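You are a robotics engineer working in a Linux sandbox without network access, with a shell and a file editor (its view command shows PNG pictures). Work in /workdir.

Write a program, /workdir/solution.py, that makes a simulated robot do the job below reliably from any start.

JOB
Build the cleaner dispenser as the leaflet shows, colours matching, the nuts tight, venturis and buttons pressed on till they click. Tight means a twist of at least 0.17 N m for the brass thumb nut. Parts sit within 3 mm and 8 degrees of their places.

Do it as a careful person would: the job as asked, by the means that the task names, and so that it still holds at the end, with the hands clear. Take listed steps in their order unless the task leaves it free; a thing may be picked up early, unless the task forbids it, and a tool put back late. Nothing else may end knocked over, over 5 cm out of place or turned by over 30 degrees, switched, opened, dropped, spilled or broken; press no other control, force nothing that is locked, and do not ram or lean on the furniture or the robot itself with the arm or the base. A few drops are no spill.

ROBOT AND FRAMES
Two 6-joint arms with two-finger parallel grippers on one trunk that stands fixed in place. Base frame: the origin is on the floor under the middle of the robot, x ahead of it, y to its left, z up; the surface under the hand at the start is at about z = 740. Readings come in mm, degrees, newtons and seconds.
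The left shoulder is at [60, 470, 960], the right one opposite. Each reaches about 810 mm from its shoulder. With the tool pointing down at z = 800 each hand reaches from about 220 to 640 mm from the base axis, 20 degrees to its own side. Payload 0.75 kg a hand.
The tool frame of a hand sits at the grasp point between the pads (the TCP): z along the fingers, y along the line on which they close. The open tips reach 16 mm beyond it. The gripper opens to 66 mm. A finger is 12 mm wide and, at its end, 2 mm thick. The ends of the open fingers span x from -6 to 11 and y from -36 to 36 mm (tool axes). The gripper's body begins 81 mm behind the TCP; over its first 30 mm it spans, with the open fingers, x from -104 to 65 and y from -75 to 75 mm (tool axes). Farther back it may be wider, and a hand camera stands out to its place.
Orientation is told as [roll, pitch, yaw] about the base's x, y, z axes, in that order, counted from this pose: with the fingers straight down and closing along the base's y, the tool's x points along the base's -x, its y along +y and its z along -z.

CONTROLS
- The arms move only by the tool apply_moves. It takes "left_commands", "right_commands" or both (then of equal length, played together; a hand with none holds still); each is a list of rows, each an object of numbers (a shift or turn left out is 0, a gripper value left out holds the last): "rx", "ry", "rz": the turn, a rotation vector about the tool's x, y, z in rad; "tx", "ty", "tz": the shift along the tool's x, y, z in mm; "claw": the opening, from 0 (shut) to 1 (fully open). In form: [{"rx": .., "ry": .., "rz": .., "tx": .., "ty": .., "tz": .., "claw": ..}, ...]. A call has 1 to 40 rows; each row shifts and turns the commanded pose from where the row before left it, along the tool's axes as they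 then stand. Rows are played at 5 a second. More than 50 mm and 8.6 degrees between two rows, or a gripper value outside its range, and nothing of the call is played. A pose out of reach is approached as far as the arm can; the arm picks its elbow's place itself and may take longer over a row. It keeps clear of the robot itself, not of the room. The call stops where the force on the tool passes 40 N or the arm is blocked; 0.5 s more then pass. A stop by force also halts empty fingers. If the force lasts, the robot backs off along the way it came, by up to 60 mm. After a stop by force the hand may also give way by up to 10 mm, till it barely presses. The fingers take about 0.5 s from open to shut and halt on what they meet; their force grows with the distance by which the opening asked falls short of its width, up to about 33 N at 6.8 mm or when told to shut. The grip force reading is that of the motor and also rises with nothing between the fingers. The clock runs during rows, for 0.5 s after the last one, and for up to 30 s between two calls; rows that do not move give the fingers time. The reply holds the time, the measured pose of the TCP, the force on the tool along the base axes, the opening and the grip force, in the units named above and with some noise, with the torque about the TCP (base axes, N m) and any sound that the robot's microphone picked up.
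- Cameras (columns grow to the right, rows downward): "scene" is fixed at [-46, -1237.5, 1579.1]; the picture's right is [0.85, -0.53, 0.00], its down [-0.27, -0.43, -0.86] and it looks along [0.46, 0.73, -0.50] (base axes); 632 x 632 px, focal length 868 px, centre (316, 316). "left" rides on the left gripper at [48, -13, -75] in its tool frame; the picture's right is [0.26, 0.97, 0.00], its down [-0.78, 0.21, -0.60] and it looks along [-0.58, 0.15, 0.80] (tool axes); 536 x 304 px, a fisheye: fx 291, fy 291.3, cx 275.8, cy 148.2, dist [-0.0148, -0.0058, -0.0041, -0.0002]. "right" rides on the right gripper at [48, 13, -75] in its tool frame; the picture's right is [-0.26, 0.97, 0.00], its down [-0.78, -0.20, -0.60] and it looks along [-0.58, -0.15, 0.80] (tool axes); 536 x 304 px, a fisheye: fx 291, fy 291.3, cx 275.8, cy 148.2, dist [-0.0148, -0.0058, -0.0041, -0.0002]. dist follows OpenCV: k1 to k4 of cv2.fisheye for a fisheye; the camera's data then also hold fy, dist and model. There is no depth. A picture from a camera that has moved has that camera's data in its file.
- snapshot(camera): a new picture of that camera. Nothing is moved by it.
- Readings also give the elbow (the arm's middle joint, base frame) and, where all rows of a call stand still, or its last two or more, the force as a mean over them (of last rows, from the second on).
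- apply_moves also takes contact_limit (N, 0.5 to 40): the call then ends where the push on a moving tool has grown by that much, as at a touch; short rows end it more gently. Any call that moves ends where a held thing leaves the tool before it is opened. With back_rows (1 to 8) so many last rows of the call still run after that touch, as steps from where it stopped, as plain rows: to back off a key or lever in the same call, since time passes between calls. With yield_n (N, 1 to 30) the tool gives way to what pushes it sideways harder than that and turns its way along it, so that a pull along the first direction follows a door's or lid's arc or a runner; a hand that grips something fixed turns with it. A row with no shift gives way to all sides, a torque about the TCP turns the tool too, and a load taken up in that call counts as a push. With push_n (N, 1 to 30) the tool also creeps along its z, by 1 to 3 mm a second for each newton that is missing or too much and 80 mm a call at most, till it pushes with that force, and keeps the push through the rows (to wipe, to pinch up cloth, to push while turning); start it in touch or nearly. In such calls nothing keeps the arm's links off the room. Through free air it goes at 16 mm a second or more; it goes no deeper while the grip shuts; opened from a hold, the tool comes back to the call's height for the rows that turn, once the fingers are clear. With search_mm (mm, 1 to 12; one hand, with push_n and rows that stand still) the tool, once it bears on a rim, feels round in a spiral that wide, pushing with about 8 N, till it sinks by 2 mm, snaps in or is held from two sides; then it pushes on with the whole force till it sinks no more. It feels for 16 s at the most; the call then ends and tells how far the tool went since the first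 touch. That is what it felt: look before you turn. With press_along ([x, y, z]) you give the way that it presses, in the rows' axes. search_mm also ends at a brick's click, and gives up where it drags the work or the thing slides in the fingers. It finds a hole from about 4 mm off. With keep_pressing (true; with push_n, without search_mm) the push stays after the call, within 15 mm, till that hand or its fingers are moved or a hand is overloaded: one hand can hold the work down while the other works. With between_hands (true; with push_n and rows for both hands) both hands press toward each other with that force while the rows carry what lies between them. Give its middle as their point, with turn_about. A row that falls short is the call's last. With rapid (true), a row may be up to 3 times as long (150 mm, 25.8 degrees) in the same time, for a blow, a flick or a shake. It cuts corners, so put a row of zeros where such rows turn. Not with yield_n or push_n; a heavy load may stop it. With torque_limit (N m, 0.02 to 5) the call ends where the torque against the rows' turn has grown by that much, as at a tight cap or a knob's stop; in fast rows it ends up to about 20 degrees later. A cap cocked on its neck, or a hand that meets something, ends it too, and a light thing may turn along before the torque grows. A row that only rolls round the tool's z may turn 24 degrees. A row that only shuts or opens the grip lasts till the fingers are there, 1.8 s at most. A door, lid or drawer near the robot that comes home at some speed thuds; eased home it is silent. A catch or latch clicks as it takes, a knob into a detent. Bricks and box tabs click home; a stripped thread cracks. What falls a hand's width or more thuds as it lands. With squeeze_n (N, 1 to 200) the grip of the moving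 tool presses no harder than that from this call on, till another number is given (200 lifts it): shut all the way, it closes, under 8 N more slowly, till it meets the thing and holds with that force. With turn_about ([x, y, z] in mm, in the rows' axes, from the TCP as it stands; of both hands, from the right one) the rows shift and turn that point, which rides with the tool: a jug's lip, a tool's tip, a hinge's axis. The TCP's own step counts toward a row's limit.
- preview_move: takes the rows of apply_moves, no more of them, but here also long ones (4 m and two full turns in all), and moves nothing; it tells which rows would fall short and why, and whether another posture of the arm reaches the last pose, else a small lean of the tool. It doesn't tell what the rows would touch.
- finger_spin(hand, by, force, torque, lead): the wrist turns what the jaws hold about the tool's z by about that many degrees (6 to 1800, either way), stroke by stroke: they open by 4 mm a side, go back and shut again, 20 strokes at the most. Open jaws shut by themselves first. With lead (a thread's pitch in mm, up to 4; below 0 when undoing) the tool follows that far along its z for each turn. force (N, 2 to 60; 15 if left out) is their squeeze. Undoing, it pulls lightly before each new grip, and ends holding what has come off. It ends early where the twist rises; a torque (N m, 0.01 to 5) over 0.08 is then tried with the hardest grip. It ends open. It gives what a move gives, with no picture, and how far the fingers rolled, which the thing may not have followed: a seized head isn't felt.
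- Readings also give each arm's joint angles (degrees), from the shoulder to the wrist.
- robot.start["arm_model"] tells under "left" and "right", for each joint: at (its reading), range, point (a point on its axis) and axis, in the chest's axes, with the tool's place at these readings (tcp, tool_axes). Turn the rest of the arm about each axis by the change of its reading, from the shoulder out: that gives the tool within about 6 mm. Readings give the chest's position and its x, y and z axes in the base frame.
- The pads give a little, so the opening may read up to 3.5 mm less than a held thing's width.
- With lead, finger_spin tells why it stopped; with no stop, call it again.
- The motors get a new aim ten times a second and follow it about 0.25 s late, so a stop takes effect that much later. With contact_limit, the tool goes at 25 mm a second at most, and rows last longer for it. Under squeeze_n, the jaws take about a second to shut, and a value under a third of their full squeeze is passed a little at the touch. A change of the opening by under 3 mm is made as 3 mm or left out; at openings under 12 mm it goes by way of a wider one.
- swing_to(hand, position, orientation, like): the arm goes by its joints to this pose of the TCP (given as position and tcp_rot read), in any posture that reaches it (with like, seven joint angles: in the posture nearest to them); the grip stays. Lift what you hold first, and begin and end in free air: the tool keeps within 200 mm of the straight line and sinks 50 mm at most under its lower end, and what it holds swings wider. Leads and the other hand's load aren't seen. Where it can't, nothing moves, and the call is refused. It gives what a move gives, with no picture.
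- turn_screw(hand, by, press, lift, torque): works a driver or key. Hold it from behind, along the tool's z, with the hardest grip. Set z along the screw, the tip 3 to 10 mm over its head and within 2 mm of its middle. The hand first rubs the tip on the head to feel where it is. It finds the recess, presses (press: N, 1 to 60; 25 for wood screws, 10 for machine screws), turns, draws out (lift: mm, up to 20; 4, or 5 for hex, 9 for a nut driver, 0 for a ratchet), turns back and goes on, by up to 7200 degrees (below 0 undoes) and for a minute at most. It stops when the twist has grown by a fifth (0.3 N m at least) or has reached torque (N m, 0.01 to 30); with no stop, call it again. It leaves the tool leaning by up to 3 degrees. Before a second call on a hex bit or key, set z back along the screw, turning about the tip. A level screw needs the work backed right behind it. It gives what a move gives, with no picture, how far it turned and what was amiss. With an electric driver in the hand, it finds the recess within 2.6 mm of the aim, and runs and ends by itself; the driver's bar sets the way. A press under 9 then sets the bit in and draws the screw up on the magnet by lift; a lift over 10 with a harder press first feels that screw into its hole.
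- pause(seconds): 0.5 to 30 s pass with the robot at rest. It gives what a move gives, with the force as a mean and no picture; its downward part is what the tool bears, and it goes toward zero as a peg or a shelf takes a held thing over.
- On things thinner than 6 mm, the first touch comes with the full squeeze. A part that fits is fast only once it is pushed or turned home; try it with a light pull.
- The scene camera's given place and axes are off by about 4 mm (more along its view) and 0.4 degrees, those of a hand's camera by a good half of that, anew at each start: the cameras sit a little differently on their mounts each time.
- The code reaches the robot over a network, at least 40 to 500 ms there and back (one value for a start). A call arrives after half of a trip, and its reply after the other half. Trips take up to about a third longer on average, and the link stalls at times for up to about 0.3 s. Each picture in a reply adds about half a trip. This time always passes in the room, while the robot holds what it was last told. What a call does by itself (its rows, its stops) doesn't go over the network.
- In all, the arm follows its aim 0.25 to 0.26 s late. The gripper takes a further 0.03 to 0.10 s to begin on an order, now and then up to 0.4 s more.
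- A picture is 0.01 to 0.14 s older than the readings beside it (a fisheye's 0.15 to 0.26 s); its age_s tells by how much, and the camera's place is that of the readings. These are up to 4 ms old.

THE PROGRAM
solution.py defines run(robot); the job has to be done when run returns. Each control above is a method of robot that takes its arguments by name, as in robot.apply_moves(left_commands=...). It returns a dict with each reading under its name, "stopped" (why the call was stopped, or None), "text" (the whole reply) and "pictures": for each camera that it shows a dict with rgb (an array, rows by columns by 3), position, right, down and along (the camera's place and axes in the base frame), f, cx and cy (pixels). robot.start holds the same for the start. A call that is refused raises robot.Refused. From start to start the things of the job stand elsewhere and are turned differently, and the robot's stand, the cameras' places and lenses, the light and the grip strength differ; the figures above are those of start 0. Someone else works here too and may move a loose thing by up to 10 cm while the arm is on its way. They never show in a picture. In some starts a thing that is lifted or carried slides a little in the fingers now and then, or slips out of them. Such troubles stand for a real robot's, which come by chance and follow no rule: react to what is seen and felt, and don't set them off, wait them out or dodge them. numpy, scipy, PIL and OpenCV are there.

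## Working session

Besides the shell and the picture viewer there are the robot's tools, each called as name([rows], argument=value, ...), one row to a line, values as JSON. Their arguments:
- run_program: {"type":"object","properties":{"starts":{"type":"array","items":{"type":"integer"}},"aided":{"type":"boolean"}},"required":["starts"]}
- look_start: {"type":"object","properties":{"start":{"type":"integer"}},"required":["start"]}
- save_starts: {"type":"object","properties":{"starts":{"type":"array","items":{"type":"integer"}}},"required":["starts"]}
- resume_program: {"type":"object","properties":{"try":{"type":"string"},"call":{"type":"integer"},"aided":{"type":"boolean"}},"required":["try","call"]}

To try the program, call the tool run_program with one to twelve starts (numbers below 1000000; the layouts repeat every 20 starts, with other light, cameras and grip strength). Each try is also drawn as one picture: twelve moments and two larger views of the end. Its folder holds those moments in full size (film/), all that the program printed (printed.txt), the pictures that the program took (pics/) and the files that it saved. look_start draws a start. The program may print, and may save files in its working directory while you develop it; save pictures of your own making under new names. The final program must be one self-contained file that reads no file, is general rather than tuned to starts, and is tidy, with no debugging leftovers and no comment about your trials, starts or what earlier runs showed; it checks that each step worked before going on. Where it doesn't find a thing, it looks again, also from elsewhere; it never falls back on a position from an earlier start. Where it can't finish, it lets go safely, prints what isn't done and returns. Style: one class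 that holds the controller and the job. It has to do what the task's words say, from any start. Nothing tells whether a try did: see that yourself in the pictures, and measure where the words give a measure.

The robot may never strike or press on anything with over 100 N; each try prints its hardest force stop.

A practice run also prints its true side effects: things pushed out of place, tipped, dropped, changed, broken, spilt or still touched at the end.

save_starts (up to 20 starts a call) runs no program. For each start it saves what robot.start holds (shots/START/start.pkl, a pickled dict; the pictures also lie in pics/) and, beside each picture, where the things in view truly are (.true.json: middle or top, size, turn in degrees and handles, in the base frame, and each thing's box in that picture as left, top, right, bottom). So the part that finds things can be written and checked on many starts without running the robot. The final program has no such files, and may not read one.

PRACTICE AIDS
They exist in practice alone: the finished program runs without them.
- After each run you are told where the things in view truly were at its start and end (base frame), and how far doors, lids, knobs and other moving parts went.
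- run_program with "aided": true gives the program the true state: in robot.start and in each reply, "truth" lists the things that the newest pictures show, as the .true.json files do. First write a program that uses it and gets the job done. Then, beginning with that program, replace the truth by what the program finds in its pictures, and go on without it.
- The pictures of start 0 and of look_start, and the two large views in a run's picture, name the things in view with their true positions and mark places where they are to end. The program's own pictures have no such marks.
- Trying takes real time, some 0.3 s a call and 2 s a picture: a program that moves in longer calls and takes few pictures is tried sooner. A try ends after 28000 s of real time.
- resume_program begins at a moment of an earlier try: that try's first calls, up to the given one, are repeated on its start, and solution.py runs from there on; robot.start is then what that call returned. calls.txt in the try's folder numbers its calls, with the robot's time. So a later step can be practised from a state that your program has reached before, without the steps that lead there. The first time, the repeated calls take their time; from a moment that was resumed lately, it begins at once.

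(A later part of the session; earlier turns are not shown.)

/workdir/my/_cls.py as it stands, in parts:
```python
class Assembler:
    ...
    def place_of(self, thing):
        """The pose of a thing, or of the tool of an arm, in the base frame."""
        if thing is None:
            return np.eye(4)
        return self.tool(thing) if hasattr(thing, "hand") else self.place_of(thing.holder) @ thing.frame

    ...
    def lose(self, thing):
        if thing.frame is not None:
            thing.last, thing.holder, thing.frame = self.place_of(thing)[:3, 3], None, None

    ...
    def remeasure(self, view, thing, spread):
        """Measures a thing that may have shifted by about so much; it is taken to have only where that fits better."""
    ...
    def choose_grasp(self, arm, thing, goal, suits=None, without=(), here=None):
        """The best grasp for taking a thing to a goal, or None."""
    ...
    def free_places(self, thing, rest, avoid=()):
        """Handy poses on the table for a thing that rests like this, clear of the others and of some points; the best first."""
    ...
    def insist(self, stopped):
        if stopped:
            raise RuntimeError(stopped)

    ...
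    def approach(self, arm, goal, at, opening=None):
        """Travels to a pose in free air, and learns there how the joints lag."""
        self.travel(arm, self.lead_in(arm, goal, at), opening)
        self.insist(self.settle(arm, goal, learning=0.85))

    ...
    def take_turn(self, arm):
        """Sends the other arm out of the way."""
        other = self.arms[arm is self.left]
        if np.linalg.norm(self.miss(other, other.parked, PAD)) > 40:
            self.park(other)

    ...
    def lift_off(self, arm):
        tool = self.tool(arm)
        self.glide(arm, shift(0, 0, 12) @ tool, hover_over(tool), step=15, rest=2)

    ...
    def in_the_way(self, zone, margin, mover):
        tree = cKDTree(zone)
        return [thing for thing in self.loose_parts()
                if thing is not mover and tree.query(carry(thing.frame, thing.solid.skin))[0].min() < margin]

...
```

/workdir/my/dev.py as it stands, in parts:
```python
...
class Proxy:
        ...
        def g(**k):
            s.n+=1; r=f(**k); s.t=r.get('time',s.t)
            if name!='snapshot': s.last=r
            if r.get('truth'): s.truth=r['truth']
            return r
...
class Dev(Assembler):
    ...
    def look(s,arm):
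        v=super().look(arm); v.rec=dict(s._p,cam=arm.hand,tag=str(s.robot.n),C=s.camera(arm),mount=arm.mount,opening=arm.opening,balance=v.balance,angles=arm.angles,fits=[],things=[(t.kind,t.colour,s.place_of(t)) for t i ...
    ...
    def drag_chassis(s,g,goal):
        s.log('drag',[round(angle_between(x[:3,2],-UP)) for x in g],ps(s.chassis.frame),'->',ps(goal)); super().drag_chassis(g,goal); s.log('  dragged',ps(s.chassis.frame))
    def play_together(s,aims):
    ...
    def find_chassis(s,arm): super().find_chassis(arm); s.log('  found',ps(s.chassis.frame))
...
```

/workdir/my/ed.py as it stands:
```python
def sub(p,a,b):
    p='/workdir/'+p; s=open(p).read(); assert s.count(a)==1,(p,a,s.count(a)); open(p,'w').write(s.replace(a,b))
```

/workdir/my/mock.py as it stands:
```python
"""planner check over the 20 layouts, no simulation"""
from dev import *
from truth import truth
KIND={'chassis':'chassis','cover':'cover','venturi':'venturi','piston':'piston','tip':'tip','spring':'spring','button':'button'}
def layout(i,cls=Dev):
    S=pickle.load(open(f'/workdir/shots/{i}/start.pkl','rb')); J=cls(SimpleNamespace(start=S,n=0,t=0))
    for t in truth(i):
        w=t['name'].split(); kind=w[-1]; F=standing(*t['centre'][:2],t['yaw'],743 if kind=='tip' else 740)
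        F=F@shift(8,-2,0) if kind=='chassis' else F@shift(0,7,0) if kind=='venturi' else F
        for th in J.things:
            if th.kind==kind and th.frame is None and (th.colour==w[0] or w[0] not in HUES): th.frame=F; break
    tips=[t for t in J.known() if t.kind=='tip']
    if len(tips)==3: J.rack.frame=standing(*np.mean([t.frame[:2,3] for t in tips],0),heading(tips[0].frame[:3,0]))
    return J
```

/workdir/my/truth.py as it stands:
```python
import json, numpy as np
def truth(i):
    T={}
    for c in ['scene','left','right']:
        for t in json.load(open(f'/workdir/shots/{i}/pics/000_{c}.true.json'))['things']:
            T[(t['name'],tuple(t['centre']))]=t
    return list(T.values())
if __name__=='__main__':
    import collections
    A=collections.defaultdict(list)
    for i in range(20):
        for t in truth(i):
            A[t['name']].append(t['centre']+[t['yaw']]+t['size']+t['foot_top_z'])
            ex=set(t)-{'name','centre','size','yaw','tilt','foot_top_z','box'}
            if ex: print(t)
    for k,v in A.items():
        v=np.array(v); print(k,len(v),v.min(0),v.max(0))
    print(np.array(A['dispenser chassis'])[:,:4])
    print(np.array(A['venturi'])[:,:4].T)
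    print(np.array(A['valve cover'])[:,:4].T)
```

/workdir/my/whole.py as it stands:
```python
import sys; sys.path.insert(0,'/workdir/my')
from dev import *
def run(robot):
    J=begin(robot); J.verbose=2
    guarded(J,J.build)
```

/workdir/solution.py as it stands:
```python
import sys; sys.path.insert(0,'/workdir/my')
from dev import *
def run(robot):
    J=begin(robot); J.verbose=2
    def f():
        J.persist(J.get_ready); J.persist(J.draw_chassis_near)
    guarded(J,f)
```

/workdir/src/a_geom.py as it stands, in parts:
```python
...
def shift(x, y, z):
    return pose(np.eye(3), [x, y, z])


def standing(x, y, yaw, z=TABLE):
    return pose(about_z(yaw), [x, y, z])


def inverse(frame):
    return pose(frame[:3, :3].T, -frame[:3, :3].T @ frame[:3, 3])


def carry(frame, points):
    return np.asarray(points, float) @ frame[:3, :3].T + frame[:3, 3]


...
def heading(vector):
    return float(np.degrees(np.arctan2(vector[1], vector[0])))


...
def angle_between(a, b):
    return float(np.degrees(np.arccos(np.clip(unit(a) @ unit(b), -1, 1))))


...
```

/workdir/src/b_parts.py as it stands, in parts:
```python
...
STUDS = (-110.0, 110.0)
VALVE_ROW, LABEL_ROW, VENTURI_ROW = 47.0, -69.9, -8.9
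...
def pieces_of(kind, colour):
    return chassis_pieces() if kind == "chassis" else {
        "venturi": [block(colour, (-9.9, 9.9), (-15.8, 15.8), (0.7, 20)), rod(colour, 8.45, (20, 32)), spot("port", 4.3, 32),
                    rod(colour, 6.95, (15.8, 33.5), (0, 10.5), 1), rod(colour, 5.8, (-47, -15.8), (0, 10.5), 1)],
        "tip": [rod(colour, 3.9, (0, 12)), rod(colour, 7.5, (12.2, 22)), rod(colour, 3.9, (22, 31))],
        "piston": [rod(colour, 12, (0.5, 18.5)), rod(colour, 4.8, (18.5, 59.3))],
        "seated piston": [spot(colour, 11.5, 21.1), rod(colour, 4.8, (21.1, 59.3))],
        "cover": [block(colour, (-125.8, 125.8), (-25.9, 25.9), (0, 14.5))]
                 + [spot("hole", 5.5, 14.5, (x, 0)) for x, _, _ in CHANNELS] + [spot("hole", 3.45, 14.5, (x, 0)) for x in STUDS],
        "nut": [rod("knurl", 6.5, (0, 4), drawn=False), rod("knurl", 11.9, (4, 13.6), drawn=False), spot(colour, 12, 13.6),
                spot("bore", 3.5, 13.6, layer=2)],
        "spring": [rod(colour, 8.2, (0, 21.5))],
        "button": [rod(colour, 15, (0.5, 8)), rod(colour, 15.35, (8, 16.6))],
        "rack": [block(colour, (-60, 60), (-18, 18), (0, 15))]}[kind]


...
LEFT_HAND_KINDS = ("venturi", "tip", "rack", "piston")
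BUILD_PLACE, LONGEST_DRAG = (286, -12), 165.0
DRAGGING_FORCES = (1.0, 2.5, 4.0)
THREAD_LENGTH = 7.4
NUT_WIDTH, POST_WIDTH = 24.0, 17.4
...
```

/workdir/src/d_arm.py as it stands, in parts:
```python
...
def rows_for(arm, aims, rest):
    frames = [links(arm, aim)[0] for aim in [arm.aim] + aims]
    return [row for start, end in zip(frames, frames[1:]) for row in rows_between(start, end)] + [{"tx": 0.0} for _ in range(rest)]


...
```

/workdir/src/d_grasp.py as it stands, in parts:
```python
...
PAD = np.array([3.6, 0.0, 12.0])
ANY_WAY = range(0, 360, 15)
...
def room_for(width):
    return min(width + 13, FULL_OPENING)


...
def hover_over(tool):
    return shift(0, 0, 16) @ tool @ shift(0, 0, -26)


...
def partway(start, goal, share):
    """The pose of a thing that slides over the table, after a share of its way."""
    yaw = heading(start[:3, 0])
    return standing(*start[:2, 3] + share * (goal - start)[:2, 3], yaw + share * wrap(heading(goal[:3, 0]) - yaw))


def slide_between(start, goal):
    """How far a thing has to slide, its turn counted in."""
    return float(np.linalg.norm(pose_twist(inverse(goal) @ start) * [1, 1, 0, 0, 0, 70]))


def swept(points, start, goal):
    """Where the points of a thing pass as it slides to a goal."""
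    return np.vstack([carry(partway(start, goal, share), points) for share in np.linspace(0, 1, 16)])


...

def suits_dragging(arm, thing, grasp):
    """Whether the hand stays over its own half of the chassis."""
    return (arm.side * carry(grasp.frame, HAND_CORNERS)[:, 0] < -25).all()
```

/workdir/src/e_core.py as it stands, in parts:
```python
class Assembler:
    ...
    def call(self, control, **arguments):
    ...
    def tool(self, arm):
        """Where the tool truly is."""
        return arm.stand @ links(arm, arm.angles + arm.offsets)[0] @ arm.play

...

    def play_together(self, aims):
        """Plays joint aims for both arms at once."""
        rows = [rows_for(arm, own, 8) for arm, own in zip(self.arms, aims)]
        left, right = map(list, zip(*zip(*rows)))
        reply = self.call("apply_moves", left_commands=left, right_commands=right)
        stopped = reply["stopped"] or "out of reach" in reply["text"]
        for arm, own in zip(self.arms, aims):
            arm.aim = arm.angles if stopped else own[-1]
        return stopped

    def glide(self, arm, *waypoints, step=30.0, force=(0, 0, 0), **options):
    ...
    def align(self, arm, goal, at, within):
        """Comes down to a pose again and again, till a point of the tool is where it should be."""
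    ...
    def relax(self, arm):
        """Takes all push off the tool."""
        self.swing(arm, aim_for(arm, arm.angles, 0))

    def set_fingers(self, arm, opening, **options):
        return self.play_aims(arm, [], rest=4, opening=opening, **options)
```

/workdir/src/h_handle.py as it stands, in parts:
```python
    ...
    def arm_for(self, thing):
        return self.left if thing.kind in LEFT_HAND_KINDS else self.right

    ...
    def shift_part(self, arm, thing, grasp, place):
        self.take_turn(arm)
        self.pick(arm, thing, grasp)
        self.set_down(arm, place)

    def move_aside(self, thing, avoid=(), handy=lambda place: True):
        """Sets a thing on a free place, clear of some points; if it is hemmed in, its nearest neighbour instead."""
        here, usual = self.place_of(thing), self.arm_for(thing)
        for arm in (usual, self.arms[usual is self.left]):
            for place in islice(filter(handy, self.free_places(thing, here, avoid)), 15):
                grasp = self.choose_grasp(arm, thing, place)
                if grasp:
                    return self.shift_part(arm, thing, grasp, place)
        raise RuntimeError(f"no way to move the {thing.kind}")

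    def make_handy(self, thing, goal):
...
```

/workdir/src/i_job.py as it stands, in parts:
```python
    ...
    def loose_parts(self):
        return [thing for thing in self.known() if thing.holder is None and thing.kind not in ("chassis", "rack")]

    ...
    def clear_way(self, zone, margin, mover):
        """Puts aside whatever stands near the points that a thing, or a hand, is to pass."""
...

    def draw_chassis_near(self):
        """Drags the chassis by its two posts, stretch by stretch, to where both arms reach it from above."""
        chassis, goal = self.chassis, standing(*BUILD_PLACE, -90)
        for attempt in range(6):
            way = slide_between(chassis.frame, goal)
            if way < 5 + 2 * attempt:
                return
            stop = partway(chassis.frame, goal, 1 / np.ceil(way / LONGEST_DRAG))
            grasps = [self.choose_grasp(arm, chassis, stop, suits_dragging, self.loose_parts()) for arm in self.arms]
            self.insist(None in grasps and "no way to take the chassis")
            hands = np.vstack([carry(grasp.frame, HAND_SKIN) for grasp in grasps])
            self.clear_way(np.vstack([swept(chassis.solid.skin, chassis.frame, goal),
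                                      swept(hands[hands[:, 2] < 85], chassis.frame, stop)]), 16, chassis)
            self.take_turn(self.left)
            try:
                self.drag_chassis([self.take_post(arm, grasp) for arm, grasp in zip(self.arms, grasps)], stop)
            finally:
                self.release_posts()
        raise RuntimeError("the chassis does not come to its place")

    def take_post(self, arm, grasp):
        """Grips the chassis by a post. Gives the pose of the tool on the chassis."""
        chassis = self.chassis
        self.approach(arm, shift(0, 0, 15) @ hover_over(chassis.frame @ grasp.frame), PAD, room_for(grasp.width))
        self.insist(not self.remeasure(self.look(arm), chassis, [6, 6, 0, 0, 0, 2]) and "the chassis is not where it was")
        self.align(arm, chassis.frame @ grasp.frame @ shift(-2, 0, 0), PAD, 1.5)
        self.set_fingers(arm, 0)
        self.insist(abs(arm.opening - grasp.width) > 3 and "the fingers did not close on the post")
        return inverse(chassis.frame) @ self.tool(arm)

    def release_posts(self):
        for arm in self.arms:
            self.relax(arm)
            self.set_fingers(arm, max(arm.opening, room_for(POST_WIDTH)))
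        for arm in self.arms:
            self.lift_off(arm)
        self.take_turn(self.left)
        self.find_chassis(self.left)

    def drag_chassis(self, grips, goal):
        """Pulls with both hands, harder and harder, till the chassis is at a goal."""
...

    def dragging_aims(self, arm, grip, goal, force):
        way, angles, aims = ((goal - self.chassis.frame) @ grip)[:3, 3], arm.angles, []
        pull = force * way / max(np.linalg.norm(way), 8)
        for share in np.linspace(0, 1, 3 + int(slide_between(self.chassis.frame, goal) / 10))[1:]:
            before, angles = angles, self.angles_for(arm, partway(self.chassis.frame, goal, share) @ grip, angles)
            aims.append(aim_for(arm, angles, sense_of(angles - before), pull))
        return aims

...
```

```bash
cd /workdir && python3 - <<'E'
import sys,re; sys.path.insert(0,'my')
from ed import sub
s=open('src/i_job.py').read()
a=s.index('    def draw_chassis_near'); b=s.index('    def dragging_aims')
s=s[:a]+'''    def draw_chassis_near(self):
        """Drags the chassis, stretch by stretch, to where both arms reach it from above."""
        chassis, goal = self.chassis, standing(*BUILD_PLACE, -90)
        for attempt in range(7):
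            if slide_between(chassis.frame, goal) < 5 + 2 * attempt:
                return
            stop, holds = self.plan_drag(goal)
            hands = np.vstack([carry(grasp.frame, HAND_SKIN) for _, grasp in holds])
            self.clear_way(np.vstack([swept(chassis.solid.skin, chassis.frame, goal),
                                      swept(hands[hands[:, 2] < 85], chassis.frame, stop)]), 16, chassis)
            self.take_turn(holds[0][0])
            try:
                self.drag_chassis([(arm, self.grip_chassis(arm, grasp)) for arm, grasp in holds], stop)
            finally:
                self.release_chassis([arm for arm, _ in holds])
        raise RuntimeError("the chassis does not come to its place")

    def plan_drag(self, goal):
        """The next stop on the chassis's way, and its holds: both hands on the posts, or else one on the middle valve."""
        for arms, longest in ((self.arms, 165), (self.arms, 100), ([self.right], 70), ([self.left], 70)):
            stop = partway(self.chassis.frame, goal, 1 / np.ceil(slide_between(self.chassis.frame, goal) / longest))
            suits = on_own_post if len(arms) == 2 else on_valve
            grasps = [self.choose_grasp(arm, self.chassis, stop, suits, self.loose_parts()) for arm in arms]
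            if None not in grasps:
                return stop, list(zip(arms, grasps))
        raise RuntimeError("no way to take the chassis")

    def grip_chassis(self, arm, grasp):
        """Gives the pose of the tool on the chassis, once the fingers have closed."""
        chassis = self.chassis
        self.approach(arm, shift(0, 0, 15) @ hover_over(chassis.frame @ grasp.frame), PAD, room_for(grasp.width))
        self.insist(not self.remeasure(self.look(arm), chassis, [6, 6, 0, 0, 0, 2]) and "the chassis is not where it was")
        self.align(arm, chassis.frame @ grasp.frame @ shift(-2, 0, 0), PAD, 1.5)
        self.set_fingers(arm, 0)
        self.insist(abs(arm.opening - grasp.width) > 3 and "the fingers did not close on the chassis")
        return inverse(chassis.frame) @ self.tool(arm)

    def release_chassis(self, arms):
        for arm in arms:
            self.relax(arm)
            self.set_fingers(arm, room_for(max(arm.opening, POST_WIDTH)))
        for arm in arms:
            self.lift_off(arm)
        self.take_turn(arms[0])
        self.find_chassis(arms[0])

    def drag_chassis(self, grips, goal):
        """Pulls, harder and harder, till the chassis is at a goal."""
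        for force in DRAGGING_FORCES:
            stopped = self.play_together([(arm, self.dragging_aims(arm, grip, goal, force / len(grips))) for arm, grip in grips])
            posts = [carry(self.tool(arm) @ inverse(grip), [x, VALVE_ROW, 0]) for (arm, grip), x in zip((grips[0], grips[-1]), STUDS)]
            self.chassis.frame = standing(*np.mean(posts, 0)[:2], heading(posts[1] - posts[0])) @ shift(0, -VALVE_ROW, 0)
            if stopped or slide_between(self.chassis.frame, goal) < 4:
                return

'''+s[b:]
open('src/i_job.py','w').write(s)
sub('src/b_parts.py','BUILD_PLACE, LONGEST_DRAG = (286, -12), 165.0\nDRAGGING_FORCES = (1.0, 2.5, 4.0)','BUILD_PLACE = (286, -12)\nDRAGGING_FORCES = (2.0, 5.0, 8.0)')
sub('src/d_grasp.py','for x in STUDS],\n    "venturi"','for x in STUDS] + [((0, VALVE_ROW), 28.5, 38, ANY_WAY, False, 0)],\n    "venturi"')
sub('src/d_grasp.py','''def suits_dragging(arm, thing, grasp):
    """Whether the hand stays over its own half of the chassis."""
    return (arm.side * carry(grasp.frame, HAND_CORNERS)[:, 0] < -25).all()
''','''def on_own_post(arm, thing, grasp):
    """Whether the hand stays over its own half of the chassis."""
    return (arm.side * carry(grasp.frame, HAND_CORNERS)[:, 0] < -25).all()


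def on_valve(arm, thing, grasp):
    return grasp.width > POST_WIDTH
''')
sub('src/e_core.py','''    def play_together(self, aims):
        """Plays joint aims for both arms at once."""
        rows = [rows_for(arm, own, 8) for arm, own in zip(self.arms, aims)]
        left, right = map(list, zip(*zip(*rows)))
        reply = self.call("apply_moves", left_commands=left, right_commands=right)
        stopped = reply["stopped"] or "out of reach" in reply["text"]
        for arm, own in zip(self.arms, aims):
            arm.aim = arm.angles if stopped else own[-1]
        return stopped
''','''    def play_together(self, parts):
        """Plays joint aims for several arms at once."""
        rows = {arm.hand + "_commands": rows_for(arm, aims, 8) for arm, aims in parts}
        count = min(map(len, rows.values()))
        reply = self.call("apply_moves", **{name: own[:count] for name, own in rows.items()})
        stopped = reply["stopped"] or "out of reach" in reply["text"]
        for arm, aims in parts:
            arm.aim = arm.angles if stopped else aims[-1]
        return stopped
''')
sub('my/dev.py','[round(angle_between(x[:3,2],-UP)) for x in g]','[round(angle_between(x[:3,2],-UP)) for _,x in g]')
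E
cd my && cat > t58.py <<'E'
from mock import *
goal=standing(*BUILD_PLACE,-90)
for i in range(20):
  o=[]
  for off in (-4,0):
    J=layout(i); t0=time.time()
    for a in J.arms: a.offsets[1]=np.radians(off)
    while slide_between(J.chassis.frame,goal)>1:
        try: stop,holds=J.plan_drag(goal)
        except RuntimeError: o.append('FAIL'); break
        o.append('/'.join(a.hand[0]+str(g.tilt) for a,g in holds)); J.chassis.frame=stop
    o.append(f'{time.time()-t0:.0f}s |')
  print(i,*o,flush=True)
E
timeout 570 python3 t58.py
```

```text
0 l36/r16 l12/r12 l12/r12 1s | l32/r16 l12/r12 0s |
1 l16/r24 l12/r12 0s | l16/r24 l12/r12 0s |
2 l12/r20 l12/r12 0s | l12/r16 l12/r12 0s |
3 l16/r28 l12/r12 0s | l16/r28 l12/r12 0s |
4 l12/r16 l12/r12 0s | l12/r16 l12/r12 0s |
5 l20/r28 l12/r12 0s | l20/r28 l12/r12 0s |
6 l24/r12 l12/r12 0s | l20/r12 l12/r12 0s |
7 r20 l28/r12 l12/r12 1s | r20 l24/r12 l12/r12 1s |
8 l36/r12 l12/r12 0s | l32/r12 l12/r12 0s |
9 l32/r24 l12/r12 0s | l32/r20 l12/r12 0s |
10 l20/r12 l12/r12 0s | l20/r12 l12/r12 0s |
11 l32/r12 l12/r12 0s | l32/r12 l12/r12 0s |
12 l24/r12 l12/r12 0s | l24/r12 l12/r12 0s |
13 l32/r12 l12/r12 0s | l32/r12 l12/r12 0s |
14 l16/r24 l12/r12 0s | l16/r24 l12/r12 0s |
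15 l28/r12 l12/r12 0s | l28/r12 l12/r12 0s |
16 l24/r12 l12/r12 0s | l20/r12 l12/r12 0s |
17 l32/r12 l12/r12 0s | l28/r12 l12/r12 0s |
18 l28/r12 l12/r12 0s | l28/r12 l12/r12 0s |
19 l24/r12 l12/r12 0s | l20/r12 l12/r12 0s |
```

```bash
cd /workdir && python3 - <<'E'
import sys,re; sys.path.insert(0,'my')
from ed import sub
sub('src/h_handle.py','''        """Sets a thing on a free place, clear of some points; if it is hemmed in, its nearest neighbour instead."""
        here, usual = self.place_of(thing), self.arm_for(thing)
        for arm in (usual, self.arms[usual is self.left]):
            for place in islice(filter(handy, self.free_places(thing, here, avoid)), 15):
                grasp = self.choose_grasp(arm, thing, place)
                if grasp:
                    return self.shift_part(arm, thing, grasp, place)
        raise RuntimeError(f"no way to move the {thing.kind}")
''','''        """Sets a thing on a free and handy place, clear of some points; if it is hemmed in, a neighbour instead."""
        for mover in [thing] + self.in_the_way(carry(self.place_of(thing), thing.solid.skin), 25, thing):
            places = self.free_places(mover, mover.frame, avoid)
            places, usual = list(islice(filter(handy, places) if mover is thing else places, 15)), self.arm_for(mover)
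            for arm, place in product((usual, self.arms[usual is self.left]), places):
                grasp = self.choose_grasp(arm, mover, place)
                if grasp:
                    return self.shift_part(arm, mover, grasp, place)
        self.lose(thing)
        raise RuntimeError(f"no way to move the {thing.kind}")
''')
E
cd my && timeout 500 python3 t56.py 1 | cut -c1-150; cp whole.py ../solution.py
```

```text
0 venturi [494. 380.] 0 l tilt50 lean40 c23 ->[509. 399.] z0.98 | FIT 8 0.0s
1 tip [660. 125.] 0 FIT -50 0.0s
2 piston [615. 164.] 0 l tilt-74 lean16 c10 ->[461. 164.] z0.00 | l tilt54 lean36 c19 ->[460. 156.] z0.98 | FIT 0 1.3s
3 spring [ 310. -301.] 0 r tilt-94 lean4 c6 ->[ 362. -230.] z0.00 | r tilt46 lean44 c30 ->[ 365. -238.] z0.98 | FIT 0 0.8s
4 button [ 425. -315.] 0 r tilt50 lean40 c22 ->[ 423. -308.] z0.98 | FIT 0 0.1s
5 nut [472. -54.] 0 r tilt-90 lean0 c5 ->[437. -99.] z0.00 | r tilt-42 lean48 c26 ->[ 440. -105.] z0.98 | FIT 0 1.9s
6 venturi [407. 194.] 0 l tilt-78 lean12 c17 ->[420. 182.] z0.00 | l tilt62 lean28 c26 ->[417. 159.] z0.98 | FIT 8 1.5s
7 tip [665. 290.] 0 FIT -46 0.0s
8 piston [405.  64.] 0 l tilt86 lean4 c4 ->[435.  82.] z0.00 | l tilt46 lean44 c23 ->[441.  89.] z0.98 | FIT 0 1.1s
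9 spring [496. -46.] 0 r tilt-86 lean4 c9 ->[432. -97.] z0.00 | r tilt46 lean44 c26 ->[ 439. -104.] z0.98 | FIT 0 1.1s
10 button [ 595. -245.] -1 r tilt180 lean0 c5 ->[ 590. -300.] z-1.00 | r tilt156 lean24 c25 ->[ 590. -309.] z-0.17 | r tilt66 lean24 c23 ->[ 590. -301
11 nut [ 315. -211.] -1 r tilt148 lean32 c22 ->[ 317. -220.] z-0.17 | r tilt58 lean32 c22 ->[ 315. -213.] z0.98 | FIT 0 0.3s
12 venturi [324. 257.] 0 l tilt82 lean8 c7 ->[348. 236.] z0.00 | l tilt50 lean40 c24 ->[367. 250.] z0.98 | FIT 8 0.9s
13 tip [525. 104.] 0 l tilt98 lean8 c12 ->[528. 128.] z0.00 | FIT -46 1.2s
14 piston [494. 204.] 0 l tilt58 lean32 c19 ->[494. 196.] z0.98 | FIT 0 0.1s
15 spring [ 356. -328.] 0 r tilt-94 lean4 c6 ->[ 409. -304.] z0.00 | r tilt-50 lean40 c22 ->[ 410. -313.] z0.98 | FIT 0 0.7sTraceback (most recent call last):
  File "/workdir/my/t56.py", line 29, in <module>
    J.make_handy(t,seat)
    ~~~~~~~~~~~~^^^^^^^^
  File "/workdir/my/_cls.py", line 686, in make_handy
    self.move_aside(thing, handy=lambda place: self.choose_roll(arm, thing, place))
    ~~~~~~~~~~~~~~~^^^^^^^^^^^^^^^^^^^^^^^^^^^^^^^^^^^^^^^^^^^^^^^^^^^^^^^^^^^^^^^^
  File "/workdir/my/_cls.py", line 673, in move_aside
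    self.lose(thing)
    ~~~~~~~~~^^^^^^^
  File "/workdir/my/dev.py", line 91, in lose
    if t.frame is not None: s.log('  lose',t.kind,t.colour,ps(s.place_of(t)),'pic',len(s.pics)-1)
                                                                                   ~~~^^^^^^^^
TypeError: object of type 'NoneType' has no len()
```

```bash
cd /workdir && sed -i 's/J=cls(SimpleNamespace(start=S,n=0,t=0))/J=cls(SimpleNamespace(start=S,n=0,t=0)); J.pics=[]/' my/mock.py; df -h /workdir | tail -1; du -sh runs
```

```text
/dev/vda        252G  3.5G   78G   5% /
1.9G	runs
```

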